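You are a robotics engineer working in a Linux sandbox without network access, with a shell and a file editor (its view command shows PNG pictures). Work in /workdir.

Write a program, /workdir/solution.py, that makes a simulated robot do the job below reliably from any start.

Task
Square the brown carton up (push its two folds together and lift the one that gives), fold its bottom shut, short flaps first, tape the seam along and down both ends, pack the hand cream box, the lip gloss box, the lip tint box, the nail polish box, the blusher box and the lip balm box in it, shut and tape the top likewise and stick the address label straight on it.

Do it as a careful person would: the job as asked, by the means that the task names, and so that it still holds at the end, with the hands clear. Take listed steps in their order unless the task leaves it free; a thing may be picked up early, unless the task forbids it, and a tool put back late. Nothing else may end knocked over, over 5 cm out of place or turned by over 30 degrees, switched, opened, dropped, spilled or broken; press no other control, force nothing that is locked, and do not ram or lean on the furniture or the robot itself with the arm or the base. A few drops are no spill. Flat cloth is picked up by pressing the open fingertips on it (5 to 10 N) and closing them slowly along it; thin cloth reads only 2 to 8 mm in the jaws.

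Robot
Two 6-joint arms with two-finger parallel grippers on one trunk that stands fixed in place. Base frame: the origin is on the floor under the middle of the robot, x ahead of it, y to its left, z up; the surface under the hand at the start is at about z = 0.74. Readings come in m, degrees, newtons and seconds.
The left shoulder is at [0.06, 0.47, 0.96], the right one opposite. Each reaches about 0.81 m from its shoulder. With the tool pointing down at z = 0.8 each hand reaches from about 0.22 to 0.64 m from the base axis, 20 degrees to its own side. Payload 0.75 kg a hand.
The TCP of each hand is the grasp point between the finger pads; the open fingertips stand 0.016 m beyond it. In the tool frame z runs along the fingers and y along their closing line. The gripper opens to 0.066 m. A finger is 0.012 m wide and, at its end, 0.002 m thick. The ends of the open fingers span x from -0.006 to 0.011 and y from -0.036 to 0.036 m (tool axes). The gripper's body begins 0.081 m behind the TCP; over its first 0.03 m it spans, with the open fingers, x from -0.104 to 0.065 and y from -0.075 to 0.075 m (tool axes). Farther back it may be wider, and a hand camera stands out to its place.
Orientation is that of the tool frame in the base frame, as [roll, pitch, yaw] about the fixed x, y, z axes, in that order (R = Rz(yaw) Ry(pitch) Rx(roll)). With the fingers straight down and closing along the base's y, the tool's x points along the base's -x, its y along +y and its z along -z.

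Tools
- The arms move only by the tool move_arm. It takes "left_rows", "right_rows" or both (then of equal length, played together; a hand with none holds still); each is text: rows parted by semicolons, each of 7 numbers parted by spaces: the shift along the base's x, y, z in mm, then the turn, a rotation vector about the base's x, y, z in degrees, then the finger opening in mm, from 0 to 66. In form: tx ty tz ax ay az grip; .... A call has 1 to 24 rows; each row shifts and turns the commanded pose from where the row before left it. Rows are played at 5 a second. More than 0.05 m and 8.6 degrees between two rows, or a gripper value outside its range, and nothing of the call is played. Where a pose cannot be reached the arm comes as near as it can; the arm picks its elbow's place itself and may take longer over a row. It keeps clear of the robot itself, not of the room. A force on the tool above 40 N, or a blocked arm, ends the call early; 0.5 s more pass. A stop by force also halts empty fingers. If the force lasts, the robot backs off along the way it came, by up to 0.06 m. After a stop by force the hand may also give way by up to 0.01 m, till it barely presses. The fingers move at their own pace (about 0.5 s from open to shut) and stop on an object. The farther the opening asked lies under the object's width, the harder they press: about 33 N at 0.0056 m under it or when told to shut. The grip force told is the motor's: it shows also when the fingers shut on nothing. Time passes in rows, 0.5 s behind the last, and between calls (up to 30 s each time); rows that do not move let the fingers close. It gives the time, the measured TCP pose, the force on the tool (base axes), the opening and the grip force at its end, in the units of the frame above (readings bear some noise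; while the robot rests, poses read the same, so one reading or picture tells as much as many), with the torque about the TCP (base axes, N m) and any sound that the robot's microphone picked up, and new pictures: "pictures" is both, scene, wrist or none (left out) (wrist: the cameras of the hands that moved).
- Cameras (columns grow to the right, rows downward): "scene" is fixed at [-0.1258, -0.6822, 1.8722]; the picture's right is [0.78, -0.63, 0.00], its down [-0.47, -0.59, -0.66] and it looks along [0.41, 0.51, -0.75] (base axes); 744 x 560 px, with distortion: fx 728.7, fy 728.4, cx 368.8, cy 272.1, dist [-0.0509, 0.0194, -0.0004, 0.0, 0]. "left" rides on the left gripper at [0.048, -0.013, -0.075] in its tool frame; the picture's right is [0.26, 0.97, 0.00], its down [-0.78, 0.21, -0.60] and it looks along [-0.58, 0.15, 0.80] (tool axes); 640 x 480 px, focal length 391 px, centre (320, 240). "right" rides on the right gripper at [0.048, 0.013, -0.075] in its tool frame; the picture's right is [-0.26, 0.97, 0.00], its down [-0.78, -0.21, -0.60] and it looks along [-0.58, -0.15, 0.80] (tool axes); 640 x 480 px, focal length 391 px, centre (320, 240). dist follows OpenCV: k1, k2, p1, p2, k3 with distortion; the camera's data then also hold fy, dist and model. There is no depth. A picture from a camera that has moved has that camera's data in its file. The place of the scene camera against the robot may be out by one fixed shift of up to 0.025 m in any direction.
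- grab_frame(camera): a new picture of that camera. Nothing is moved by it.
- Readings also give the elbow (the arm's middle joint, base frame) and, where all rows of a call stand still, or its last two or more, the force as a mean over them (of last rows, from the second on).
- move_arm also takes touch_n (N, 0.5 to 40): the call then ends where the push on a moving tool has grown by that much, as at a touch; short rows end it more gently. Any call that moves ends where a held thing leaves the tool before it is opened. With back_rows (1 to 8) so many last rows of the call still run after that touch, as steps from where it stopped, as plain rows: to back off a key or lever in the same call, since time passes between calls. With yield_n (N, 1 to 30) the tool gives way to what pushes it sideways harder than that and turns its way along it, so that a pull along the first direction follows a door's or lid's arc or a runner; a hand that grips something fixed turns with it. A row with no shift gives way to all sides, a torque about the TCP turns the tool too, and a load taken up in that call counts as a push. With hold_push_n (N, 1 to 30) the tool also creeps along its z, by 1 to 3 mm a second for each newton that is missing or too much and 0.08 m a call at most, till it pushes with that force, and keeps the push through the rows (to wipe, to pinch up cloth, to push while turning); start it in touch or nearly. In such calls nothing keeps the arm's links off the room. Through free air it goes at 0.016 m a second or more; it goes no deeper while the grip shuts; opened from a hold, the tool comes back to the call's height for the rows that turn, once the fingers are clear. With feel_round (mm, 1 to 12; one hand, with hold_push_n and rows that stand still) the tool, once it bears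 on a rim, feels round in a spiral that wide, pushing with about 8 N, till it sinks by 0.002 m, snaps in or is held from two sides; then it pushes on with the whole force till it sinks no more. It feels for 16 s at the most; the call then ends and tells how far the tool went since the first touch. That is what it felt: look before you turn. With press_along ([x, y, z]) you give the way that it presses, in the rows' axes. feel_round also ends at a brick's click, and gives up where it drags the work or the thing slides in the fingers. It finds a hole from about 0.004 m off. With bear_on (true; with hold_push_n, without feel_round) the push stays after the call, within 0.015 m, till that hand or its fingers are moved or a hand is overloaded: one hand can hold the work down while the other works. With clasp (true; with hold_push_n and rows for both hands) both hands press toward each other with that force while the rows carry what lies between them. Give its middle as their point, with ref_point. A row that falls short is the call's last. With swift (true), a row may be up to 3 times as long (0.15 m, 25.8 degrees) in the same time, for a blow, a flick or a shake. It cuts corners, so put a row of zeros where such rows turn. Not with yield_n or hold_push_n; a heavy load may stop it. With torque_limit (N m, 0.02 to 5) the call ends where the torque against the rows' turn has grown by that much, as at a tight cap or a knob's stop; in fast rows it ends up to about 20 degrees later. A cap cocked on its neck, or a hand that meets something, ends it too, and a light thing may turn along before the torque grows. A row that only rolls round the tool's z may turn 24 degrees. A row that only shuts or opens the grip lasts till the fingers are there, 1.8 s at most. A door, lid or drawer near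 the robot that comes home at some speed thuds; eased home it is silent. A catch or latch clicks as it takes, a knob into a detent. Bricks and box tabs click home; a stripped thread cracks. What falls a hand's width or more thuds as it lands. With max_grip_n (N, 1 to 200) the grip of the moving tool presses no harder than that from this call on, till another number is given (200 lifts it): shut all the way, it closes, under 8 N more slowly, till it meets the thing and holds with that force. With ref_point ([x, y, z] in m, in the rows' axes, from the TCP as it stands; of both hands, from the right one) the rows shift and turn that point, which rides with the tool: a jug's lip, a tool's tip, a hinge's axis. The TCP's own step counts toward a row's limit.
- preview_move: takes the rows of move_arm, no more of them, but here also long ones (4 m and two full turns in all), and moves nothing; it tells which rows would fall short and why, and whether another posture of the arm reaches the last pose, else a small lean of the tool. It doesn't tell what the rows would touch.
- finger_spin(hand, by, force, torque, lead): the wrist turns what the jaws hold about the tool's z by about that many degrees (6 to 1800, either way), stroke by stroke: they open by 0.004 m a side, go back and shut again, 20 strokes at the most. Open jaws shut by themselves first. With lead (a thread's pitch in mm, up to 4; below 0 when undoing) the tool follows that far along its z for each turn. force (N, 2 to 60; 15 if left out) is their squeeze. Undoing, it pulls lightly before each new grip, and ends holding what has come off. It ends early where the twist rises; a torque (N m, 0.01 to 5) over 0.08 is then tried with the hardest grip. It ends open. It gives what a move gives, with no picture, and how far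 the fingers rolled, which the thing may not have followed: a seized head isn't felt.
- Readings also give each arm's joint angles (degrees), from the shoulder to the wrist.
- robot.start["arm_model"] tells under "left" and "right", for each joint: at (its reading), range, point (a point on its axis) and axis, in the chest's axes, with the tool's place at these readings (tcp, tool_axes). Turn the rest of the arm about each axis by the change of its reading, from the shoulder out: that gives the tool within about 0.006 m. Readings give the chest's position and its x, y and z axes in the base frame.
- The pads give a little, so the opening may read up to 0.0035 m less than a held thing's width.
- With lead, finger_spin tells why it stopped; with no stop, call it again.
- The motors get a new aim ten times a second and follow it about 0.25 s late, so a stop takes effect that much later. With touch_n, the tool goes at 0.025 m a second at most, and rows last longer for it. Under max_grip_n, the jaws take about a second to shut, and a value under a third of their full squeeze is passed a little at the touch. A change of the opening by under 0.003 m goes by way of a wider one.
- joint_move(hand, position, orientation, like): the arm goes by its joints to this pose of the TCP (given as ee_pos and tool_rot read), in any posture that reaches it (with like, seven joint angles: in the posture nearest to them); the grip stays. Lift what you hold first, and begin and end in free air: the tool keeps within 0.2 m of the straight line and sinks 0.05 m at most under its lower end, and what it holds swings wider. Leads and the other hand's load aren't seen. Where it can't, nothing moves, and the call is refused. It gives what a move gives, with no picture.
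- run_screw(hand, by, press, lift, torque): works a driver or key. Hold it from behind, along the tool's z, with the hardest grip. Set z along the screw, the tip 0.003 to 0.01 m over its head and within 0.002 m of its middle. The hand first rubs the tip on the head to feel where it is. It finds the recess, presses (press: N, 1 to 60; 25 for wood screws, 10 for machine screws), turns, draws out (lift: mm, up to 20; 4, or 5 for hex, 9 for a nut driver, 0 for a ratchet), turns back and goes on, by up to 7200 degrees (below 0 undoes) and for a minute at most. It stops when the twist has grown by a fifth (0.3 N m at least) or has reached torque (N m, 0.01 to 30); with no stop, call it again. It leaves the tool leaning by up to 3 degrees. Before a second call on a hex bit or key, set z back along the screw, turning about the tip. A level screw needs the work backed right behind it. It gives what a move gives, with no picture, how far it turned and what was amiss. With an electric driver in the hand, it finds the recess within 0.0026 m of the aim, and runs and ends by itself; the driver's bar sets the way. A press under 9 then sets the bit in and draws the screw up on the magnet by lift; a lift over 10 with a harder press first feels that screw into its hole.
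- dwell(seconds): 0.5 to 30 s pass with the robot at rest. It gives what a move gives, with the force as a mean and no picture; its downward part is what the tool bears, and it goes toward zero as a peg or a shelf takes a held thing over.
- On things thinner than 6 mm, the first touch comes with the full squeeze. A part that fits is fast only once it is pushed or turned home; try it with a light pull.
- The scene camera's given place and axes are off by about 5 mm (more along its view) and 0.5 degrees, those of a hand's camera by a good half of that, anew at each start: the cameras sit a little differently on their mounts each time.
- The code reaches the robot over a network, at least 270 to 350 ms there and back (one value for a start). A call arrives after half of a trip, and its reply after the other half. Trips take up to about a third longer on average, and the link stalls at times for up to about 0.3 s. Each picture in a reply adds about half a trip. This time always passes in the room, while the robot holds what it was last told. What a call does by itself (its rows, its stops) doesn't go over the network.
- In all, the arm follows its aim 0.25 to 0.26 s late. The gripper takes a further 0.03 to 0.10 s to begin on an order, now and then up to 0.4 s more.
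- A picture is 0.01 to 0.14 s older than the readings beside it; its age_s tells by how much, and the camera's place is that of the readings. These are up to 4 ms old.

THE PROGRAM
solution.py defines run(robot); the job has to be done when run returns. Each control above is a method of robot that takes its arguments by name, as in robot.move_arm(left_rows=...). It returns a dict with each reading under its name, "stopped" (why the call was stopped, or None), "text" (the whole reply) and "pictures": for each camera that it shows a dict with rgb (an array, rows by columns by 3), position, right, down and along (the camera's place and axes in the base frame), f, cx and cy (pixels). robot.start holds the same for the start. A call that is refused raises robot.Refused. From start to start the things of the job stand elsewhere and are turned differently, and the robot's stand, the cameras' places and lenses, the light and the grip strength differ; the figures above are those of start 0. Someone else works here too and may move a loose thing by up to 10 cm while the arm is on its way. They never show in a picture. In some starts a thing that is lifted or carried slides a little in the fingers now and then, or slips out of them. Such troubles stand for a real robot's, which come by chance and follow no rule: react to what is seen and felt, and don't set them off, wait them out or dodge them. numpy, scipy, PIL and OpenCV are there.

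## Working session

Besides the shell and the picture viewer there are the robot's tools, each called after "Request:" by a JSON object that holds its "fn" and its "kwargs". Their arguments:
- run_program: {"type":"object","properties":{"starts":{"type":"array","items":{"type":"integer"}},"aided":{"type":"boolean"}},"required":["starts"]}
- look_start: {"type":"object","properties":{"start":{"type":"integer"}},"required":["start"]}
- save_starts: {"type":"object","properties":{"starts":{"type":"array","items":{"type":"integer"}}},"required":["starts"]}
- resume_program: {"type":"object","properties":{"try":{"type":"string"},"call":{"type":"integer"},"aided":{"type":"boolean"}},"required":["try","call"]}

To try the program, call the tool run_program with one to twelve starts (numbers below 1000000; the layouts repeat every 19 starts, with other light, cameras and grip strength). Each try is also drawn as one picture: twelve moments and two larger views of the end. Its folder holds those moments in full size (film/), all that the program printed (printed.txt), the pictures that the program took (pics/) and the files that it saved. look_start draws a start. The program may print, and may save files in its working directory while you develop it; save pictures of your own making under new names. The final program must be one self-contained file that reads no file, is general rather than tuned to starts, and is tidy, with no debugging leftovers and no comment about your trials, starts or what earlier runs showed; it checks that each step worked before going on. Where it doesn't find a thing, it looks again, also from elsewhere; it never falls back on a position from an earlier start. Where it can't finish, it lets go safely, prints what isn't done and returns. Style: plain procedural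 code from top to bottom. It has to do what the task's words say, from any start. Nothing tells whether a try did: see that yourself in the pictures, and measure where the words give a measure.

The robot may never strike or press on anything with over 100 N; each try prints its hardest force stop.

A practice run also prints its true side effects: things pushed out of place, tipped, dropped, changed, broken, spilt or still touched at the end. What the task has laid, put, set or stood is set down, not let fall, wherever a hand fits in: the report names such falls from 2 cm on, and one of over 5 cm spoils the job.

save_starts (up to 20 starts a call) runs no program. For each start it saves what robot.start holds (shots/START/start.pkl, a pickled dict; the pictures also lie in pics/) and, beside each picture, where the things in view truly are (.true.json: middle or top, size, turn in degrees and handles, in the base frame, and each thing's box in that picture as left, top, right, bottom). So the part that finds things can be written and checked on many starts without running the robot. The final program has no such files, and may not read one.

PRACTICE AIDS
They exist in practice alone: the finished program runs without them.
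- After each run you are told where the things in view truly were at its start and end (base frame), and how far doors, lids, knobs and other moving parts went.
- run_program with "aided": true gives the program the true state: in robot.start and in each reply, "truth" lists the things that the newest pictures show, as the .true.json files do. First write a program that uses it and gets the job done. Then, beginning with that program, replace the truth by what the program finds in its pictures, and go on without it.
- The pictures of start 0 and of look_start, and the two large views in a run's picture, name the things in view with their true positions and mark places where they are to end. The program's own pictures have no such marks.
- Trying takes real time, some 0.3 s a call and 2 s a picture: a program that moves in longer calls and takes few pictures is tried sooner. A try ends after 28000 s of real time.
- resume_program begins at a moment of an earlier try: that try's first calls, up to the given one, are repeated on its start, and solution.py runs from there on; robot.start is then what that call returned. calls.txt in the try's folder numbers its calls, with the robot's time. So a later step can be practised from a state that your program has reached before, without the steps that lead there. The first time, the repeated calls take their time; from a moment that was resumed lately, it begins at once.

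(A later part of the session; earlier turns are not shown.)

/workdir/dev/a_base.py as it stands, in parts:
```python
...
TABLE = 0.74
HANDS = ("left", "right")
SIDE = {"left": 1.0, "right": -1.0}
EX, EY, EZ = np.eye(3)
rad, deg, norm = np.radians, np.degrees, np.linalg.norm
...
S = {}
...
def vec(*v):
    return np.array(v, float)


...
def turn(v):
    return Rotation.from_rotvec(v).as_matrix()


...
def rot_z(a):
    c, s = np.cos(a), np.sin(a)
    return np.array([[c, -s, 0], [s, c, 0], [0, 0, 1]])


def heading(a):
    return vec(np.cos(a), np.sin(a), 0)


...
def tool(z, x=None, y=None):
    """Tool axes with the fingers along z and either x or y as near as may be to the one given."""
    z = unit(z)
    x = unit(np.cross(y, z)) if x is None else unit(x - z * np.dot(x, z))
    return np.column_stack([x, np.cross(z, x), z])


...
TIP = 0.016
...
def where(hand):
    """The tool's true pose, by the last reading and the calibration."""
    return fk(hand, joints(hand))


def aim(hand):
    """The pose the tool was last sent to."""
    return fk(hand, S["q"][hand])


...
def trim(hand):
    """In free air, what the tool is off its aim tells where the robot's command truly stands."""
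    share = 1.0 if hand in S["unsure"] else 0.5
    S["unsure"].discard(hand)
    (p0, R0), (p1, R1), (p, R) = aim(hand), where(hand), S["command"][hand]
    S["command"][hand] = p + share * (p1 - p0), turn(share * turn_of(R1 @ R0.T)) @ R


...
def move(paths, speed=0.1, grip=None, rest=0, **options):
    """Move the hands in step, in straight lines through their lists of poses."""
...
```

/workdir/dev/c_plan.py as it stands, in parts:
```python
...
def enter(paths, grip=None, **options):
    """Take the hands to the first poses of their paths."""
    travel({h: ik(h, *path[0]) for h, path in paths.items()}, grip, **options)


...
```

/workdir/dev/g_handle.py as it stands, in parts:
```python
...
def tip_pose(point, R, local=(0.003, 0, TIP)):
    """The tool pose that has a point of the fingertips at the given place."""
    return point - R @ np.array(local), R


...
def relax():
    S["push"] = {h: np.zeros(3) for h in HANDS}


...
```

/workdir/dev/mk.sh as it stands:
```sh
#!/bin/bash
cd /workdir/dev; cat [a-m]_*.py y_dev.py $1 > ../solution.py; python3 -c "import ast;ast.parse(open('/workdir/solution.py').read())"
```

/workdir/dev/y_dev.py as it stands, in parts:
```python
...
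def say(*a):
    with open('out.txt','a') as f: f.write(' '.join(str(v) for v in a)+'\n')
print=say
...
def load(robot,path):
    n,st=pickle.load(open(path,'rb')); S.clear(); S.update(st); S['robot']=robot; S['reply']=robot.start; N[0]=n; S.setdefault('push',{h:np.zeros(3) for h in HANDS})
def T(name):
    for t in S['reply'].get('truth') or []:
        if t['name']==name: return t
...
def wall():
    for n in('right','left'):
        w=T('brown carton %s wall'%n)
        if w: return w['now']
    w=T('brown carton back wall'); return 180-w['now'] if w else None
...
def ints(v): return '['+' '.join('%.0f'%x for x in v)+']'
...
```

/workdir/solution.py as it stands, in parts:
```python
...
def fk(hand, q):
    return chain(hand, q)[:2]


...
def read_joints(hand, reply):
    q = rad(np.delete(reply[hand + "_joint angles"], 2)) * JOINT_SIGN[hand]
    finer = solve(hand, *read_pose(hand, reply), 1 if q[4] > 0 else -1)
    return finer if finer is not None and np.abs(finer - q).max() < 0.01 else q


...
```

View /workdir/runs/048_start8/film.png

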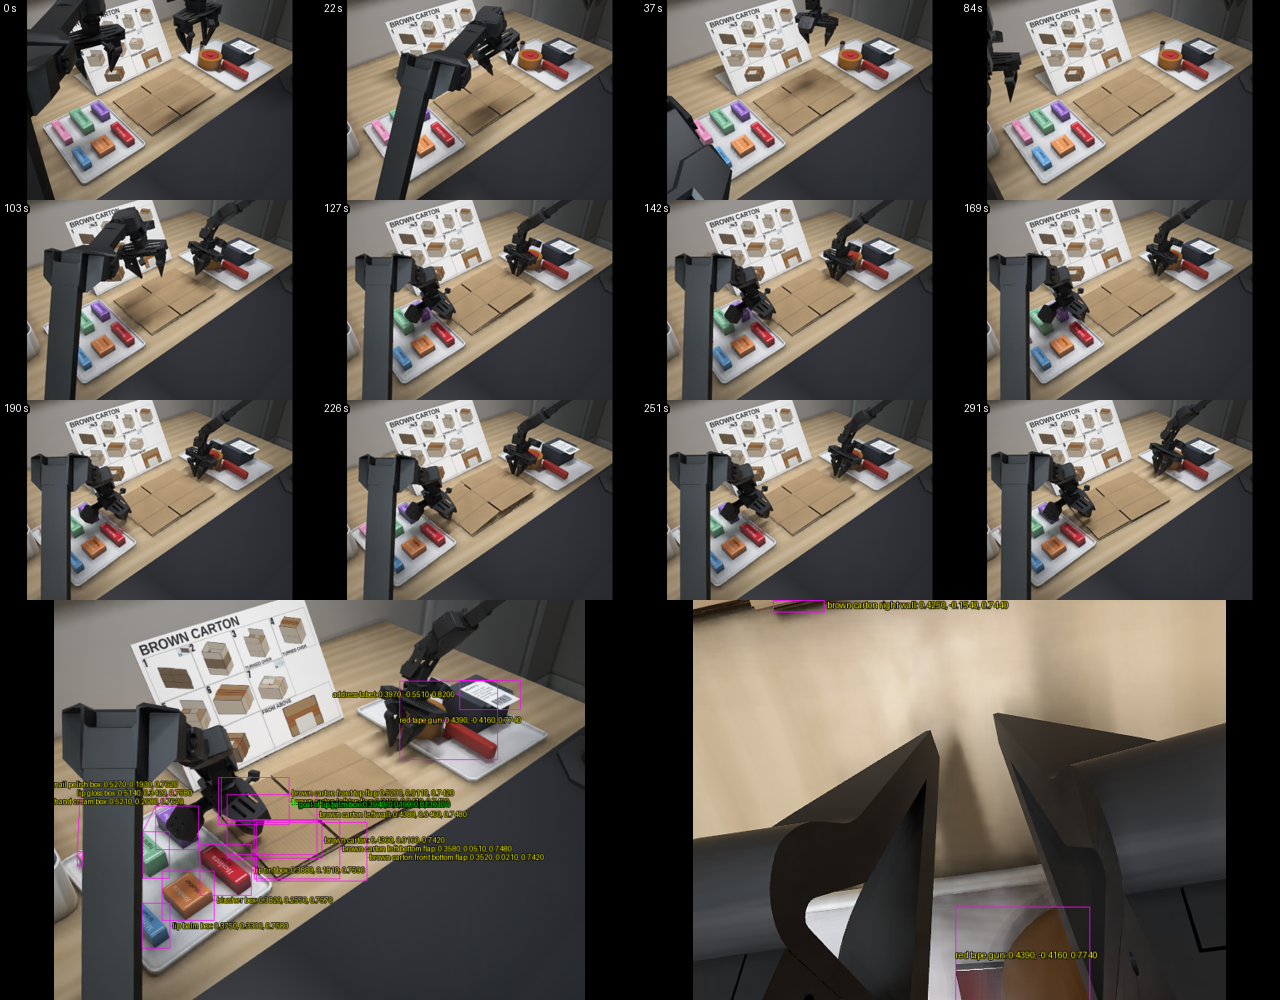

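```bash
cd /workdir/dev; python3 - <<'EOF'
import pickle,numpy as np
np.set_printoptions(precision=1,suppress=True,linewidth=200)
L=pickle.load(open('/workdir/runs/048_start8/log.pkl','rb'))
for e in L:
    if 34<=e['n']<=68:
        r=e['r']; T={t['name']:t for t in r['truth']}
        b=T.get('brown carton back wall'); c=T.get('brown carton')
        print(e['n'],'L',np.array(r['left_ee_pos'])*1000,np.array(r['left_tool_rot']).round(),np.array(r['left_ft_force']).round(),'R',np.array(r['right_ee_pos'])*1000,np.array(r['right_tool_rot']).round(),np.array(r['right_ft_force']).round(),b and b['pivot'],c and (c['yaw'],c['tilt']))
EOF
```

```text
34 L [436.4  92.9 758.2] [177. -19. -82.] [-4.  7.  6.] R [ 437.4 -272.4  759.3] [179.  -5.  90.] [-1. -5.  4.] [0.435, -0.261, 0.749] (-89.0, 0)
35 L [433.5  93.9 770.5] [177. -19. -82.] [10. -9. -7.] R [ 433.6 -283.8  788.4] [180.  -4.  90.] [ 8.  5. -6.] [0.434, -0.262, 0.749] (-89.0, 0)
36 L [434.7  98.4 768.6] [177. -19. -82.] [11. -9. -6.] R [ 435.8 -279.1  773.9] [180.  -4.  90.] [-6. -4.  3.] [0.434, -0.262, 0.749] (-89.0, 0)
37 L [436.1  95.7 758.1] [177. -19. -81.] [-8.  6.  5.] R [ 436.2 -275.5  756.4] [180.  -4.  90.] [-9. -5.  9.] [0.434, -0.262, 0.749] (-89.0, 0)
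38 L [436.4  95.5 758.2] [177. -19. -81.] [-6.  5.  4.] R [ 435.9 -273.5  756.9] [180.  -4.  90.] [-2. -1. -4.] [0.434, -0.261, 0.749] (-90.0, 0)
39 L [435.4  94.3 758. ] [177. -19. -81.] [-8. 11.  4.] R [ 435.  -272.1  757.2] [180.  -4.  90.] [ 3. -2. -4.] [0.433, -0.26, 0.749] (-89.0, 0)
40 L [435.3  94.1 758. ] [177. -19. -81.] [-5. 14.  3.] R [ 434.9 -272.   757.3] [180.  -4.  90.] [ -0. -11.  -3.] [0.433, -0.26, 0.749] (-89.0, 0)
41 L [435.6  93.9 757.9] [177. -19. -81.] [ 6. 20.  7.] R [ 435.  -271.9  757.3] [180.  -4.  90.] [  5. -19.  -4.] [0.433, -0.26, 0.749] (-89.0, 0)
42 L [435.6  93.9 757.9] [177. -19. -81.] [ 4. 19.  5.] R [ 434.6 -271.6  761.8] [180.  -4.  90.] [  7. -18.  -8.] [0.432, -0.26, 0.754] (-90.0, 1)
43 L [435.6  93.9 757.9] [177. -19. -81.] [ 4. 20.  7.] R [ 434.4 -271.   772.1] [180.  -4.  90.] [  6. -17.  -7.] [0.432, -0.26, 0.764] (-90.0, 3)
44 L [435.6  93.8 758.2] [177. -19. -81.] [ 4. 19.  5.] R [ 434.2 -270.   782. ] [180.  -5.  90.] [  3. -19.  -7.] [0.432, -0.259, 0.774] (-90.0, 4)
45 L [435.7  93.8 758.1] [177. -19. -81.] [ 1. 11.  3.] R [ 436.4 -271.6  771. ] [179.  -4.  90.] [ -5. -13.   3.] [0.434, -0.26, 0.762] (-89.0, 2)
46 L [435.7  93.8 758.1] [177. -19. -81.] [0. 4. 2.] R [ 435.6 -272.4  759.1] [180.  -4.  90.] [-2. -6.  4.] [0.433, -0.261, 0.75] (-89.0, 0)
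47 L [432.1  93.9 772.7] [177. -19. -81.] [10. -8. -8.] R [ 433.4 -283.5  788.1] [180.  -4.  90.] [ 7.  4. -7.] [0.432, -0.262, 0.749] (-89.0, 0)
48 L [432.   97.9 771.3] [177. -19. -81.] [11. -9. -6.] R [ 432.2 -279.9  773. ] [180.  -4.  90.] [-3. -2.  4.] [0.432, -0.262, 0.749] (-89.0, 0)
49 L [434.7  95.9 759.2] [177. -19. -81.] [-9.  7.  4.] R [ 432.2 -276.5  756.5] [180.  -5.  89.] [-10.  -6.  11.] [0.432, -0.262, 0.749] (-89.0, 0)
50 L [435.6  95.3 759.2] [177. -20. -81.] [-6.  5.  3.] R [ 434.5 -271.2  759.5] [180.  -5.  90.] [ 3.  2. -3.] [0.433, -0.26, 0.749] (-89.0, 0)
51 L [433.8  94.5 758.8] [177. -19. -81.] [-7. 10.  2.] R [ 434.6 -271.   759.5] [180.  -5.  90.] [-4. -7.  1.] [0.433, -0.26, 0.749] (-89.0, 0)
52 L [432.7  94.9 758.8] [177. -19. -81.] [-10.  21.   3.] R [ 435.2 -270.5  759.3] [179.  -5.  90.] [ -0. -14.   4.] [0.433, -0.259, 0.749] (-89.0, 0)
53 L [432.4  94.9 758.5] [177. -19. -81.] [-9. 32.  4.] R [ 435.1 -270.2  758.8] [179.  -5.  91.] [ -6. -28.   5.] [0.433, -0.259, 0.748] (-89.0, 0)
54 L [432.9  95.1 758.3] [177. -19. -81.] [ 3. -2. -0.] R [ 433.9 -270.9  764.7] [180.  -5.  91.] [ 4.  1. -6.] [0.433, -0.259, 0.748] (-89.0, 0)
55 L [432.9  95.1 758.3] [177. -19. -81.] [ 3. -3.  1.] R [ 433.7 -270.4  772.7] [180.  -5.  91.] [ 2.  1. -7.] [0.433, -0.259, 0.749] (-89.0, 0)
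56 L [432.8  95.2 758.3] [177. -19. -81.] [ 3. -1.  1.] R [ 433.3 -270.8  782.2] [180.  -5.  91.] [ 3.  2. -7.] [0.433, -0.259, 0.749] (-89.0, 0)
57 L [450.5 112.8 758.3] [177. -18. -79.] [-9.  4.  4.] R [ 448.6 -299.5  767.7] [180.  -4.  88.] [-3. -2.  4.] [0.433, -0.259, 0.749] (-89.0, 0)
58 L [453.5 113.8 757.9] [177. -17. -80.] [-12.  -0.   8.] R [ 455.4 -320.5  756.3] [180.  -2.  86.] [-8. -4. 12.] None (-89.0, 0)
59 L [474.3 146.4 763.5] [176. -16. -76.] [10. -9. -7.] R [ 457.8 -339.7  781.7] [-180.   -2.   85.] [ 8.  4. -7.] None (-89.0, 0)
60 L [474.  147.2 764.1] [177. -17. -77.] [ 12. -11.  -6.] R [ 458.  -334.3  768.4] [180.  -2.  85.] [-5. -2.  4.] None (-89.0, 0)
61 L [462.6 132.6 757.9] [177. -18. -77.] [-7.  6. 10.] R [ 448.  -305.3  756.3] [180.  -3.  87.] [-11.  -5.  15.] [0.433, -0.259, 0.749] (-89.0, 0)
62 L [462.8 132.6 757.9] [177. -18. -77.] [-8.  7. 11.] R [ 447.8 -305.   756.5] [180.  -3.  86.] [-3. -2.  1.] [0.433, -0.259, 0.749] (-89.0, 0)
63 L [463.  130.6 758. ] [177. -18. -77.] [-10.  11.   9.] R [ 443.7 -294.3  756.5] [180.  -4.  88.] [-2. -1.  1.] [0.433, -0.259, 0.749] (-89.0, 0)
64 L [435.   96.1 758.2] [177. -19. -81.] [ 3. -2.  1.] R [ 435.  -270.4  756.7] [180.  -5.  90.] [ 2. -2. -0.] [0.433, -0.258, 0.749] (-89.0, 0)
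65 L [434.6  96.2 758. ] [177. -19. -81.] [ 7. 10.  0.] R [ 434.6 -269.8  756.6] [180.  -5.  90.] [  4. -15.  -2.] [0.433, -0.258, 0.749] (-89.0, 0)
66 L [434.5  96.3 758. ] [177. -19. -81.] [ 6. 10.  0.] R [ 433.5 -269.2  763.6] [180.  -5.  90.] [ 12. -10.  -6.] [0.432, -0.258, 0.756] (-89.0, 1)
67 L [434.1  96.2 758.2] [177. -19. -81.] [ 5. 12.  1.] R [ 433.6 -268.7  771.9] [179.  -5.  90.] [  8. -11.  -7.] [0.432, -0.257, 0.764] (-89.0, 3)
68 L [434.   96.2 758.2] [177. -19. -81.] [ 6. 11. -0.] R [ 433.1 -267.4  782.2] [179.  -5.  90.] [  9. -11.  -7.] [0.431, -0.256, 0.774] (-89.0, 4)
```

```bash
cd /workdir/dev
cat > x33.py <<'EOF'
RESUME=('046_start8','laid')
W=0.022
def corners(w): return np.array([[x,s*(w/2+t),TIP] for x in(-0.002,0.008) for s in(-1,1) for t in(0,0.002)])
def attitude(h,tilt,yaw,height):
    X=heading(S['flat'][2])*SIDE[h]; best=None
    for roll in (np.arange(-25,25,0.1) if height else [0]):
        R=rot_z(rad(yaw))@turn(X*rad(roll))@tool(X*np.sin(rad(tilt))-EZ*np.cos(rad(tilt)),x=X)
        c=corners(W)@R.T; k=(c@X).argmax(); up=c[k,2]-c[:,2].min()
        if best is None or abs(up-height)<best[0]: best=abs(up-height),R,corners(W)[k]*(1,bool(height),1),up,roll
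    return best[1:]
def main():
    X=heading(S['flat'][2]); home=S['flat'].copy(); say('home',home); first=True
    for lt,rt,hh in ((18,20,0.0085),(18,20,0.007),(18,20,0.0055),(18,20,0.0095),(14,20,0.0085),(22,20,0.0085),(26,20,0.0085),(18,16,0.0085),(18,12,0.0085),(18,20,0.0105)):
        t=T('brown carton back wall')
        if t and 'MOCK' not in globals(): S['flat']=vec(*(vec(*t['centre'])+S['off']-0.14*heading(S['flat'][2]))[:2],S['flat'][2])
        A={'left':attitude('left',lt,0,0),'right':attitude('right',rt,10,hh)}
        def P(gap,lu,ru):
            o=vec(*S['flat'][:2],TABLE)
            return {h:[tip_pose(o+X*a+EZ*(A[h][2]+u),A[h][0],A[h][1])] for h,a,u in(('left',-0.1-gap,lu),('right',0.24+gap,ru))}
        def toe(h): p,R=where(h); return p+R@A[h][1]
        if first: enter(P(0.007,0.05,0.05),{h:W for h in HANDS}); first=False
        move(P(0.007,0.015,0.015),0.06,rest=1)
        for h in HANDS: trim(h)
        S['push']={h:-3*EZ for h in HANDS}
        move(P(0.005,-0.001,-0.001),0.02,rest=1)
        fl={h:toe(h)[2]-TABLE-A[h][2] for h in HANDS}
        o=[]; S['flat']=home.copy()
        for f,lift in ((2,0),(5,0),(5,0.012),(8,0.012),(11,0.012),(14,0.012),(17,0.012),(3,0)):
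            S['push']={'left':f*X-3*EZ,'right':-f*X-3*EZ*(lift==0)}
            ok=move(P(0,fl['left'],fl['right']+lift),0.02,rest=1)
            w=wall() or 0; t=T('brown carton back wall')
            o.append('%.1f/%.0f(%.1f %.1f)'%(w,(t['pivot'][2]-0.749)*1000 if t else 0,*(1000*(toe(h)[2]-TABLE-A[h][2]-fl[h]) for h in HANDS)))
            if not ok: o.append('STOP'); break
            if (where('left')[0]-aim('left')[0]-where('right')[0]+aim('right')[0])@X>0.025: o.append('SLIP'); break
        say(lt,rt,hh,'roll %.0f'%A['right'][3],'fl',ints([1e4*fl[h] for h in HANDS]),*o)
        relax(); move(P(0.007,0.02,0.03),0.05)
        if (wall() or 0)>2.2: say('   rest',wall())
EOF
./mk.sh x33.py && timeout 100 python3 mock.py | cut -c1-200 | tail -8
```

```text
14 20 0.0085 roll -11 fl [-39 -27] 2.0/0(-1.9 -1.3) 2.0/0(-0.4 -0.7) 2.0/0(-0.4 13.1) 2.0/0(1.1 13.7) SLIP
22 20 0.0085 roll -11 fl [-39 -27] 2.0/0(-2.0 -1.4) 2.0/0(-0.5 -0.7) 2.0/0(-0.5 13.0) 2.0/0(1.0 13.7) SLIP
26 20 0.0085 roll -11 fl [-39 -27] 2.0/0(-2.0 -1.4) 2.0/0(-0.6 -0.7) 2.0/0(-0.6 13.0) 2.0/0(0.9 13.7) SLIP
18 16 0.0085 roll -13 fl [-39 -28] 2.0/0(-1.9 -1.4) 2.0/0(-0.4 -0.8) 2.0/0(-0.4 13.0) 2.0/0(1.1 13.7) SLIP
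18 12 0.0085 roll -14 fl [-39 -28] 2.0/0(-1.9 -1.4) 2.0/0(-0.4 -0.7) 2.0/0(-0.4 13.1) 2.0/0(1.1 13.8) SLIP
18 20 0.0105 roll -16 fl [-39 -28] 2.0/0(-2.0 -1.4) 2.0/0(-0.5 -0.8) 2.0/0(-0.5 13.0) 2.0/0(1.1 13.6) SLIP
CKPT end call 93 t 117.3
```

Request:
{"fn": "resume_program", "kwargs": {"try": "046_start8", "call": 22, "aided": true}}

```text
start 8: the program ran to its end; ended at 253 s after 87 calls; force stops 0; side effects: none; picture: runs/049_start8/film.png
truly, at the start (base frame, m): brown carton middle [0.43, -0.02, 0.742], turned -89.0 degrees; hand cream box middle [0.508, 0.23, 0.762], turned -90.0 degrees; brown carton inside top [0.388, -0.02, 0.813], turned -89.0 degrees; lip gloss box middle [0.508, 0.305, 0.758], turned -90.0 degrees; lip tint box middle [0.368, 0.155, 0.759], turned -90.0 degrees; nail polish box middle [0.508, 0.155, 0.762], turned -90.0 degrees; blusher box middle [0.368, 0.23, 0.757], turned -90.0 degrees; lip balm box middle [0.368, 0.305, 0.758], turned -90.0 degrees; address label middle [0.397, -0.551, 0.82], turned -92.0 degrees; white goods tray middle [0.438, 0.23, 0.746], turned -90.0 degrees; brown carton front bottom flap middle [0.346, -0.021, 0.742], turned to 0.0 degrees (shut 90.0, open 0.0); brown carton left bottom flap middle [0.349, 0.009, 0.748], turned to 0.0 degrees (shut 90.0, open 0.0); brown carton back bottom flap middle [0.348, -0.161, 0.751], turned to 0.0 degrees (shut 90.0, open 0.0); brown carton right bottom flap middle [0.353, -0.191, 0.744], turned to -0.0 degrees (shut 90.0, open 0.0); brown carton left wall middle [0.429, 0.011, 0.748], turned to 2.0 degrees (shut 90.0, open 0.0); brown carton back wall middle [0.432, -0.159, 0.751], turned to 178.0 degrees (shut 90.0, open 0.0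)
truly, at the end (base frame, m): brown carton middle [0.421, -0.023, 0.742], turned -90.0 degrees; hand cream box middle [0.508, 0.23, 0.762], turned -90.0 degrees; brown carton inside top [0.379, -0.023, 0.813], turned -90.0 degrees; lip gloss box middle [0.508, 0.305, 0.758], turned -90.0 degrees; lip tint box middle [0.368, 0.155, 0.759], turned -90.0 degrees; nail polish box middle [0.508, 0.155, 0.762], turned -90.0 degrees; blusher box middle [0.368, 0.23, 0.757], turned -90.0 degrees; lip balm box middle [0.368, 0.305, 0.758], turned -90.0 degrees; address label middle [0.397, -0.551, 0.82], turned -92.0 degrees; brown carton left wall middle [0.421, 0.007, 0.748], turned to 2.0 degrees (shut 90.0, open 0.0); brown carton right wall middle [0.421, -0.193, 0.744], turned to 2.0 degrees (shut 90.0, open 0.0); brown carton left top flap middle [0.501, 0.007, 0.748], turned to 0.0 degrees (shut 90.0, open 0.0); brown carton back wall middle [0.421, -0.163, 0.751], turned to 178.0 degrees (shut 90.0, open 0.0); brown carton right bottom flap middle [0.341, -0.193, 0.744], turned to 0.0 degrees (shut 90.0, open 0.0); brown carton left bottom flap middle [0.341, 0.007, 0.748], turned to 0.0 degrees (shut 90.0, open 0.0); brown carton right top flap middle [0.501, -0.193, 0.744], turned to 0.0 degrees (shut 90.0, open 0.0)
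truly, parts that move: brown carton front bottom flap turns from 90 (shut) to 0 (open) degrees: 0 at the start, 0 to 0.1 on the way, 0.1 at the end; brown carton left bottom flap turns from 90 (shut) to 0 (open) degrees: 0 at the start, 0 to 0 on the way, 0 at the end; brown carton back bottom flap turns from 90 (shut) to 0 (open) degrees: 0 at the start, 0 to 0 on the way, 0 at the end; brown carton right bottom flap turns from 90 (shut) to 0 (open) degrees: -0 at the start, -0 to 0.1 on the way, 0 at the end; brown carton left wall turns from 90 (shut) to 0 (open) degrees: 2 at the start, 2 to 6.8 on the way, 2 at the end; brown carton back wall turns from 90 (shut) to 0 (open) degrees: 178 at the start, 173.2 to 178 on the way, 178 at the end; brown carton right wall turns from 90 (shut) to 0 (open) degrees: 2 at the start, 2 to 6.8 on the way, 2 at the end; brown carton left top flap turns from 90 (shut) to 0 (open) degrees: 0 at the start, 0 to 0 on the way, 0 at the end
```

```bash
cd /workdir/dev; cat ../runs/049_start8/out.txt | cut -c1-260
```

```text
home [ 0.431 -0.021 -1.565]
18 20 0.0085 roll -11 fl [-1 4] 2.0/0(-0.2 -0.3) 2.0/0(-0.2 0.4) 2.0/-1(0.7 12.1) 2.0/0(0.9 12.8) SLIP
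18 20 0.007 roll -8 fl [-1 1] 2.0/0(-0.0 0.3) 2.0/0(0.3 -0.1) 2.0/10(0.2 10.1) 2.0/11(0.2 11.1) 6.6/11(0.2 11.2) 6.7/11(0.1 11.4) 6.8/11(0.2 11.5) 2.1/0(-0.0 0.6)
18 20 0.0055 roll -5 fl [-1 -1] 2.0/0(-0.1 -0.1) 2.0/0(-0.0 -0.1) 2.0/7(-0.0 8.7) 2.0/7(-0.1 9.0) 5.2/7(-0.0 9.5) 5.3/8(-0.0 9.7) 5.4/8(-0.0 9.9) 2.0/-1(-0.0 -0.1)
18 20 0.0095 roll -14 fl [-2 -1] 2.0/-1(0.0 0.3) 2.0/-1(0.0 0.2) 2.0/-1(1.0 12.7) 2.0/0(3.1 12.4) SLIP
14 20 0.0085 roll -11 fl [-2 1] 2.0/0(0.2 -0.1) 2.0/0(0.2 0.0) 2.0/-1(0.4 12.2) 2.0/0(0.6 12.9) SLIP
22 20 0.0085 roll -11 fl [7 -0] 2.0/0(-0.8 0.2) 2.0/-1(-0.6 0.2) 2.0/-1(-0.5 12.5) 2.0/0(0.5 12.6) SLIP
26 20 0.0085 roll -11 fl [0 2] 2.0/-2(-0.1 -0.1) 2.0/-2(0.0 -0.1) 2.0/-2(0.1 11.3) 2.0/-1(0.8 12.2) SLIP
18 16 0.0085 roll -13 fl [-2 4] 2.0/0(0.3 -0.1) 2.0/-1(0.2 -0.2) 2.0/0(0.5 13.7) 2.0/0(0.7 14.2) SLIP
18 12 0.0085 roll -14 fl [-1 -1] 2.0/0(-0.0 0.3) 2.0/0(0.2 0.1) 2.0/8(0.0 8.8) 2.0/9(0.1 9.3) 5.8/9(0.1 9.4) 6.1/10(-0.0 10.0) 6.1/10(0.0 10.1) 2.0/0(-0.1 0.0)
18 20 0.0105 roll -16 fl [-0 -2] 2.0/0(-0.1 0.1) 2.0/0(-0.1 0.1) 2.0/5(0.1 9.9) 2.0/5(0.1 10.3) 4.4/6(0.1 10.5) 4.5/6(0.1 10.6) 4.6/6(0.1 10.5) 2.0/-1(0.6 2.0)
CKPT end call 109 t 253.0
```

```bash
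cd /workdir/dev; python3 - <<'EOF'
s=open('x33.py').read()
s=s.replace("((18,20,0.0085),(18,20,0.007),(18,20,0.0055),(18,20,0.0095),(14,20,0.0085),(22,20,0.0085),(26,20,0.0085),(18,16,0.0085),(18,12,0.0085),(18,20,0.0105))",
"((18,20,0.004),(18,20,0.0055),(18,20,0.007),(18,20,0.0085),(10,20,0.007),(14,20,0.007),(22,20,0.007),(26,20,0.007),(18,16,0.007),(18,12,0.007),(18,8,0.007),(18,20,0.0095),(18,20,0.0105))")
s=s.replace("((2,0),(5,0),(5,0.012),(8,0.012),(11,0.012),(14,0.012),(17,0.012),(3,0))","((5,0),(12,0),(6,0.012),(8,0.012),(10,0.012),(12,0.012),(14,0.012),(17,0.012),(3,0))")
s=s.replace("-f*X-3*EZ*(lift==0)","-f*X-2*EZ*(lift==0)")
s=s.replace("""            ok=move(P(0,fl""","""            if (wall() or 0)>3 and lift: continue
            ok=move(P(0,fl""")
s=s.replace("o.append('%.1f/%.0f(%.1f %.1f)'%(w,","o.append('%d:%.1f/%.0f(%.1f %.1f)'%(f,w,")
open('x33.py','w').write(s)
EOF
./mk.sh x33.py && timeout 100 python3 mock.py | cut -c1-200 | tail -3
```

```text
18 20 0.0105 roll -16 fl [-39 -28] 5:2.0/0(-0.5 -0.2) 12:2.0/0(3.1 1.3) SLIP
CKPT end call 88 t 112.6
```

Request:
{"fn": "resume_program", "kwargs": {"try": "046_start8", "call": 22, "aided": true}}

```text
start 8: the program ran to its end; ended at 306 s after 124 calls; force stops 0; side effects: none; picture: runs/050_start8/film.png
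truly, at the start (base frame, m): brown carton middle [0.43, -0.02, 0.742], turned -89.0 degrees; hand cream box middle [0.508, 0.23, 0.762], turned -90.0 degrees; brown carton inside top [0.388, -0.02, 0.813], turned -89.0 degrees; lip gloss box middle [0.508, 0.305, 0.758], turned -90.0 degrees; lip tint box middle [0.368, 0.155, 0.759], turned -90.0 degrees; nail polish box middle [0.508, 0.155, 0.762], turned -90.0 degrees; blusher box middle [0.368, 0.23, 0.757], turned -90.0 degrees; lip balm box middle [0.368, 0.305, 0.758], turned -90.0 degrees; address label middle [0.397, -0.551, 0.82], turned -92.0 degrees; white goods tray middle [0.438, 0.23, 0.746], turned -90.0 degrees; brown carton front bottom flap middle [0.346, -0.021, 0.742], turned to 0.0 degrees (shut 90.0, open 0.0); brown carton left bottom flap middle [0.349, 0.009, 0.748], turned to 0.0 degrees (shut 90.0, open 0.0); brown carton back bottom flap middle [0.348, -0.161, 0.751], turned to 0.0 degrees (shut 90.0, open 0.0); brown carton right bottom flap middle [0.353, -0.191, 0.744], turned to -0.0 degrees (shut 90.0, open 0.0); brown carton left wall middle [0.429, 0.011, 0.748], turned to 2.0 degrees (shut 90.0, open 0.0); brown carton back wall middle [0.432, -0.159, 0.751], turned to 178.0 degrees (shut 90.0, open 0.0)
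truly, at the end (base frame, m): brown carton middle [0.433, -0.024, 0.742], turned -90.0 degrees; hand cream box middle [0.508, 0.23, 0.762], turned -90.0 degrees; brown carton inside top [0.391, -0.024, 0.813], turned -90.0 degrees; lip gloss box middle [0.508, 0.305, 0.758], turned -90.0 degrees; lip tint box middle [0.368, 0.155, 0.759], turned -90.0 degrees; nail polish box middle [0.508, 0.155, 0.762], turned -90.0 degrees; blusher box middle [0.368, 0.23, 0.757], turned -90.0 degrees; lip balm box middle [0.368, 0.305, 0.758], turned -90.0 degrees; address label middle [0.397, -0.551, 0.82], turned -92.0 degrees; brown carton left wall middle [0.433, 0.006, 0.748], turned to 2.0 degrees (shut 90.0, open 0.0); brown carton right wall middle [0.433, -0.194, 0.744], turned to 2.0 degrees (shut 90.0, open 0.0); brown carton right bottom flap middle [0.353, -0.193, 0.744], turned to 0.0 degrees (shut 90.0, open 0.0); brown carton left bottom flap middle [0.353, 0.007, 0.748], turned to 0.0 degrees (shut 90.0, open 0.0); brown carton back wall middle [0.433, -0.164, 0.751], turned to 178.0 degrees (shut 90.0, open 0.0); brown carton left top flap middle [0.513, 0.006, 0.748], turned to 0.0 degrees (shut 90.0, open 0.0); brown carton right top flap middle [0.513, -0.194, 0.744], turned to 0.0 degrees (shut 90.0, open 0.0)
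truly, parts that move: brown carton front bottom flap turns from 90 (shut) to 0 (open) degrees: 0 at the start, 0 to 0.2 on the way, 0.2 at the end; brown carton left bottom flap turns from 90 (shut) to 0 (open) degrees: 0 at the start, 0 to 0 on the way, 0 at the end; brown carton back bottom flap turns from 90 (shut) to 0 (open) degrees: 0 at the start, 0 to 0 on the way, 0 at the end; brown carton right bottom flap turns from 90 (shut) to 0 (open) degrees: -0 at the start, -0 to 0.1 on the way, 0 at the end; brown carton left wall turns from 90 (shut) to 0 (open) degrees: 2 at the start, 2 to 6.3 on the way, 2 at the end; brown carton back wall turns from 90 (shut) to 0 (open) degrees: 178 at the start, 173.7 to 178 on the way, 178 at the end; brown carton right wall turns from 90 (shut) to 0 (open) degrees: 2 at the start, 2 to 6.3 on the way, 2 at the end; brown carton left top flap turns from 90 (shut) to 0 (open) degrees: 0 at the start, 0 to 0 on the way, 0 at the end
```

```bash
cd /workdir/dev; cat ../runs/050_start8/out.txt | cut -c1-260
```

```text
home [ 0.431 -0.021 -1.565]
18 20 0.004 roll -1 fl [-1 -0] 5:2.0/4(-0.2 -0.1) 12:2.0/4(-0.2 -0.1) 6:2.0/14(-0.1 10.0) 8:2.0/14(-0.1 10.4) 10:2.0/14(-0.2 10.6) 12:2.0/14(-0.2 10.8) 14:2.0/14(-0.2 10.9) 17:2.0/15(-0.2 11.1) 3:2.0/4(-0.3 -0.1)
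18 20 0.0055 roll -5 fl [-3 -4] 5:2.0/-1(0.4 0.4) 12:2.0/-1(0.2 0.3) 6:2.0/6(0.1 8.1) 8:2.0/7(0.2 9.0) 10:2.0/7(0.2 9.3) 12:3.3/7(0.2 9.5) 3:2.0/-1(0.1 -0.1)
18 20 0.007 roll -8 fl [-2 1] 5:2.0/-1(0.1 -0.1) 12:2.0/0(-0.1 -0.2) 6:2.0/9(0.0 9.7) 8:2.0/9(0.1 9.9) 10:4.3/10(0.0 10.1) 3:2.0/0(0.1 0.2)
18 20 0.0085 roll -11 fl [-2 1] 5:2.0/-1(0.1 0.2) 12:2.0/0(0.0 -0.2) 6:2.0/-1(0.1 12.1) 8:2.0/0(0.8 12.7) SLIP
10 20 0.007 roll -8 fl [-3 -0] 5:2.0/0(0.1 0.3) 12:2.0/0(0.2 -0.0) 6:2.0/8(0.2 9.1) 8:2.0/9(0.2 9.9) 10:2.1/9(0.2 9.9) 12:6.3/10(0.1 10.6) 3:2.0/0(0.1 0.4)
14 20 0.007 roll -8 fl [-1 2] 5:2.0/0(0.0 -0.2) 12:2.0/0(0.0 -0.3) 6:2.0/9(0.1 9.8) 8:5.5/10(0.1 10.6) 3:2.1/0(-0.0 0.4)
22 20 0.007 roll -8 fl [-1 -1] 5:2.0/-1(0.2 0.0) 12:2.0/-1(0.5 -0.0) 6:2.1/8(0.0 9.6) 8:2.9/9(0.0 10.7) 10:6.3/9(0.2 11.1) 3:2.2/-1(0.3 0.7)
26 20 0.007 roll -8 fl [-1 -3] 5:2.0/0(3.2 0.5) 12:2.0/0(4.0 0.5) 6:2.0/8(4.1 9.1) 8:2.0/10(4.5 10.8) 10:2.0/10(4.4 11.0) 12:2.0/11(4.4 11.3) 14:2.0/11(4.4 11.3) 17:2.1/11(5.0 11.5) 3:2.0/0(5.2 0.5)
18 16 0.007 roll -9 fl [-2 0] 5:2.0/-1(0.0 -0.1) 12:2.0/-1(0.1 -0.3) 6:2.0/8(0.0 8.9) 8:2.0/9(0.0 9.2) 10:4.1/9(0.1 9.6) 3:2.0/0(-0.1 0.0)
18 12 0.007 roll -11 fl [-0 -1] 5:2.0/0(-0.2 0.1) 12:2.0/-1(0.4 -0.1) 6:2.0/7(-0.2 8.3) 8:2.0/7(-0.2 8.0) 10:2.0/8(-0.1 8.4) 12:5.3/8(-0.2 8.4) 3:2.0/0(0.2 0.3)
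18 8 0.007 roll -12 fl [-4 -1] 5:2.0/-1(0.5 0.1) 12:2.0/-1(0.4 -0.2) 6:2.0/8(0.4 8.6) 8:2.4/8(0.4 8.7) 10:4.1/8(0.5 9.0) 3:2.0/-1(0.5 -0.1)
18 20 0.0095 roll -14 fl [-3 1] 5:2.0/0(0.2 0.0) 12:2.0/0(0.3 0.4) 6:2.0/3(0.4 7.6) 8:2.0/4(0.3 8.6) 10:3.9/4(0.2 8.8) 3:2.0/-1(0.3 3.0)
18 20 0.0105 roll -16 fl [-2 -1] 5:2.0/0(0.1 0.2) 12:2.0/0(0.2 0.1) 6:2.0/6(0.2 10.5) 8:2.0/7(0.1 10.6) 10:5.0/7(0.1 10.9) 3:2.0/-1(0.3 2.3)
CKPT end call 146 t 305.6
```

```bash
cd /workdir/dev; cat > /tmp/a.py <<'EOF'
import pickle,numpy as np,sys
G={}; exec(open('/workdir/solution.py').read(),G); globals().update({k:G[k] for k in('fk','read_joints','corners','deg','vec')})
np.set_printoptions(precision=1,suppress=True,linewidth=200)
L=pickle.load(open('/workdir/runs/050_start8/log.pkl','rb'))
for e in L:
    if 34<=e['n']<=62 or e['n']>124:
        r=e['r']; T={t['name']:t for t in r['truth']}
        b=T.get('brown carton back wall'); o=[]
        p,R=fk('right',read_joints('right',r)+e['offset']['right']); c=p+corners(r['right_width'])@R.T
        k=np.argsort(-c[:,1]); a=c[k[0]]; sec=max((x for x in c if abs(x[0]-a[0])>0.012),key=lambda x:x[1])
        pl,Rl=fk('left',read_joints('left',r)+e['offset']['left']); cl=pl+corners(r['left_width'])@Rl.T
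        y=b['pivot'][1]
        print(e['n'],'toe',1000*(a-(0.43,y,0.74)),'2nd',1000*(sec-(0.43,y,0.74)),'L',1000*(cl[cl[:,1].argmin()]-(0.43,y+0.34,0.74)),b['pivot'],b['now'],np.array(r['right_ft_force']).round(),r['right_width'])
EOF
python3 /tmp/a.py
```

```text
34 toe [ 1.3 -0.5  3.9] 2nd [-22.6  -4.9   3.5] L [-8.8  1.7  2.7] [0.434, -0.261, 0.753] 178.0 [-11.  -8.  11.] 0.0223
35 toe [ 1.7 -7.1 32. ] 2nd [-21.7 -11.4  31.5] L [-13.3   6.3  18. ] [0.435, -0.26, 0.749] 178.0 [ 8.  3. -7.] 0.0218
36 toe [ 4.8 -7.3 21.5] 2nd [-18.5 -11.4  19.5] L [-11.2   7.4  16.9] [0.435, -0.26, 0.749] 178.0 [3. 0. 4.] 0.0218
37 toe [ 0.9 -6.1  5.1] 2nd [-23.4 -10.7   3.3] L [-11.3   8.3   2.9] [0.435, -0.26, 0.749] 178.0 [-10.  -6.  15.] 0.0228
38 toe [ 2.1 -1.4  5.5] 2nd [-21.7  -5.7   3.6] L [-13.5   1.5   3.2] [0.435, -0.262, 0.748] 178.0 [ -4. -10.   9.] 0.0222
39 toe [ 2.4 -1.4  5.3] 2nd [-20.8  -5.2   3.6] L [-13.3   1.2   3.1] [0.435, -0.262, 0.748] 178.0 [ -3. -15.   8.] 0.0216
40 toe [ 1.3 -1.5 13.2] 2nd [-22.1  -5.5  11.5] L [-13.2   1.3   3. ] [0.435, -0.262, 0.755] 178.0 [ 4. -7. -8.] 0.0218
41 toe [ 0.5 -1.3 14. ] 2nd [-22.9  -5.4  12.5] L [-13.2   1.3   3.1] [0.434, -0.262, 0.756] 178.0 [ 3. -8. -8.] 0.0218
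42 toe [ 0.6 -1.3 14.3] 2nd [-22.7  -5.3  12.8] L [-13.2   1.1   3.1] [0.434, -0.262, 0.756] 178.0 [ 5. -8. -7.] 0.0217
43 toe [ 0.7 -1.3 14.5] 2nd [-22.6  -5.3  13. ] L [-13.2   1.1   3.1] [0.434, -0.262, 0.756] 176.7 [  8. -11.  -6.] 0.0217
44 toe [ 0.4 -1.   5. ] 2nd [-23.5  -5.3   3.4] L [-12.9   2.    3. ] [0.433, -0.263, 0.748] 178.0 [ -9. -10.  13.] 0.0223
45 toe [ 2.2 -5.6 33.6] 2nd [-21.2 -10.   31.7] L [-14.    8.2  19.1] [0.434, -0.262, 0.749] 178.0 [ 7.  3. -7.] 0.0219
46 toe [ 3.6 -6.8 22. ] 2nd [-19.7 -11.   18.8] L [-12.4   7.6  18.5] [0.434, -0.262, 0.749] 178.0 [ 2. -0.  4.] 0.0219
47 toe [ 0.7 -4.5  7.1] 2nd [-23.2  -9.1   3.7] L [-11.7   7.6   3. ] [0.434, -0.262, 0.749] 178.0 [-5. -4. 11.] 0.0225
48 toe [ 2.8 -0.9  6.9] 2nd [-20.5  -5.    3.7] L [-10.8   2.    3. ] [0.434, -0.262, 0.748] 178.0 [ -5. -10.   5.] 0.0219
49 toe [ 2.7 -0.7  6.8] 2nd [-20.2  -4.6   3.6] L [-10.8   1.9   2.9] [0.434, -0.262, 0.749] 178.0 [ -1. -15.   4.] 0.0215
50 toe [ 2.7 -1.7 16.7] 2nd [-20.4  -5.6  13.5] L [-10.8   1.    3. ] [0.434, -0.261, 0.758] 178.0 [ 4. -6. -9.] 0.0216
51 toe [ 1.5 -1.8 16.9] 2nd [-21.6  -5.7  13.9] L [-10.7   0.8   3. ] [0.433, -0.261, 0.758] 178.0 [ 0. -9. -8.] 0.0216
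52 toe [ 2.2 -1.7 17.1] 2nd [-20.7  -5.5  14. ] L [-10.5   0.6   3. ] [0.434, -0.261, 0.759] 175.7 [  5. -11.  -6.] 0.0215
53 toe [ 3.7 -1.7  7.3] 2nd [-20.   -5.9   3.9] L [-10.2   1.1   3. ] [0.435, -0.262, 0.749] 178.0 [-6. -7.  7.] 0.0223
54 toe [ 1.  -5.9 35.1] 2nd [-22.5 -10.3  31.8] L [-12.9   7.3  19.2] [0.435, -0.261, 0.749] 178.0 [ 6.  2. -6.] 0.0221
55 toe [ 3.8 -6.  23.9] 2nd [-19.5 -10.3  19.1] L [-11.2   7.5  18.6] [0.435, -0.261, 0.749] 178.0 [ 3. -0.  4.] 0.0221
56 toe [ 1.9 -5.6  8.6] 2nd [-21.8  -9.9   3.9] L [-11.1   7.7   3. ] [0.435, -0.261, 0.749] 178.0 [-9. -7. 15.] 0.0225
57 toe [ 1.  -1.3  8.7] 2nd [-22.   -5.3   4.1] L [-12.4   1.7   3. ] [0.435, -0.261, 0.748] 178.0 [-3. -7.  2.] 0.0218
58 toe [ 1.5 -1.8  8.3] 2nd [-21.6  -5.5   3.8] L [-11.3   0.8   3. ] [0.435, -0.261, 0.749] 178.0 [ -3. -16.   8.] 0.0219
59 toe [-2.7 13.8 20.7] 2nd [-25.7   9.1  15.9] L [-15.5   1.3   3. ] [0.429, -0.267, 0.748] 178.0 [ 1. -1. -5.] 0.0219
60 toe [-8.7 39.6 21.3] 2nd [-31.6  34.5  16.6] L [-3.3  2.5  3.6] [0.434, -0.283, 0.749] 178.0 [ 1. -0. -6.] 0.0219
61 toe [ 0.6 15.  35.8] 2nd [-22.5  10.7  31.2] L [-13.8  29.3  18.3] [0.434, -0.283, 0.749] 178.0 [ 7.  3. -8.] 0.0219
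62 toe [-3.9 -7.  20.7] 2nd [-27.2 -11.5  17.4] L [-17.2   8.   17.7] [0.434, -0.283, 0.749] 178.0 [-7. -0.  2.] 0.0219
125 toe [ 1.6 -1.5 15.5] 2nd [-20.8  -5.   10.8] L [-13.9   0.8   3. ] [0.436, -0.266, 0.757] 177.6 [  2. -11.  -6.] 0.0212
126 toe [ 1.8 -1.4 15.8] 2nd [-20.6  -4.9  11.1] L [-13.9   0.8   3.1] [0.436, -0.266, 0.757] 175.9 [  6. -10.  -5.] 0.0212
127 toe [ 4.7 -1.6  6.8] 2nd [-18.3  -5.5   1.6] L [-13.7   1.5   3.1] [0.438, -0.266, 0.748] 178.0 [-6. -9. 11.] 0.0219
128 toe [ 3.  -3.8 34.4] 2nd [-20.   -8.   29.2] L [-14.3   8.9  18.7] [0.438, -0.263, 0.749] 178.0 [ 6.  4. -8.] 0.0219
129 toe [ 5.7 -6.1 24.3] 2nd [-17.2 -10.2  18.7] L [-10.    7.3  18.2] [0.438, -0.263, 0.749] 178.0 [0. 1. 3.] 0.0219
130 toe [ 4.8 -6.1  9.6] 2nd [-18.3 -10.4   3.9] L [-8.5  8.1  2.8] [0.438, -0.263, 0.749] 178.0 [-5. -4. 10.] 0.0222
131 toe [ 5.6 -1.4  9.6] 2nd [-17.3  -5.1   4. ] L [-14.6   1.6   3.1] [0.436, -0.265, 0.749] 178.0 [ 1. -7.  1.] 0.0218
132 toe [ 5.9 -1.6  9.9] 2nd [-16.4  -4.9   4.4] L [-14.2   0.7   3.2] [0.436, -0.264, 0.749] 178.0 [  4. -14.   2.] 0.0212
133 toe [-0.4  2.9 17.2] 2nd [-23.2  -1.5  11.7] L [12.5  1.3  3.3] [0.425, -0.264, 0.752] 178.0 [ 4. -4. -9.] 0.0219
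134 toe [-0.4  3.4 18.2] 2nd [-23.3  -1.2  12.7] L [12.7  1.4  3.2] [0.425, -0.264, 0.753] 178.0 [ 6. -6. -6.] 0.022
135 toe [-0.3  3.7 18.5] 2nd [-23.5  -1.1  12.8] L [12.6  1.3  3.1] [0.425, -0.264, 0.753] 176.1 [ 7. -9. -5.] 0.0224
136 toe [ 1.   2.9 12.5] 2nd [-21.5  -1.6   6.8] L [13.3  1.1  3.2] [0.426, -0.264, 0.748] 178.0 [-8. -9. 17.] 0.0216
137 toe [ 2.1 -4.4 37.4] 2nd [-20.5  -8.5  31.9] L [-14.   12.   18.3] [0.427, -0.264, 0.749] 178.0 [ 8.  3. -6.] 0.0217
138 toe [-1.9 -7.7 25.7] 2nd [-24.3 -11.8  19.1] L [-18.8   8.6  15.5] [0.427, -0.264, 0.749] 178.0 [ 2. -0.  4.] 0.0217
139 toe [-4.5 -6.7 10.5] 2nd [-28.1 -10.9   3.9] L [-17.8   7.1   2.9] [0.427, -0.264, 0.749] 178.0 [-12.  -8.  19.] 0.0229
140 toe [ 2.6 -1.4 10.6] 2nd [-20.2  -5.1   4.1] L [8.9 1.6 2.8] [0.431, -0.265, 0.749] 178.0 [ -8. -13.   8.] 0.022
141 toe [ 3.7 -1.1 10.4] 2nd [-18.8  -4.7   4. ] L [9.6 1.8 2.9] [0.432, -0.265, 0.749] 178.0 [ -5. -18.   9.] 0.0217
142 toe [ 3.3  2.7 20.9] 2nd [-19.4  -1.7  14.2] L [9.9 1.3 2.9] [0.433, -0.265, 0.755] 178.0 [ 4. -7. -8.] 0.0221
143 toe [ 3.3  2.8 21. ] 2nd [-19.5  -1.6  14.3] L [10.   1.2  2.9] [0.433, -0.265, 0.756] 178.0 [ 7. -8. -6.] 0.0221
144 toe [ 1.9  3.3 21.3] 2nd [-20.8  -1.1  14.6] L [10.3  1.3  2.9] [0.431, -0.265, 0.756] 175.0 [  1. -12.  -5.] 0.0221
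145 toe [ 3.4  3.1 12.7] 2nd [-19.   -1.4   5.9] L [12.8  1.6  3.2] [0.432, -0.264, 0.748] 178.0 [-10.  -9.  12.] 0.0218
146 toe [ 2.3 -3.  37.8] 2nd [-20.2  -7.1  31.2] L [-13.2   9.5  19.4] [0.433, -0.264, 0.749] 178.0 [ 8.  4. -8.] 0.0218
```

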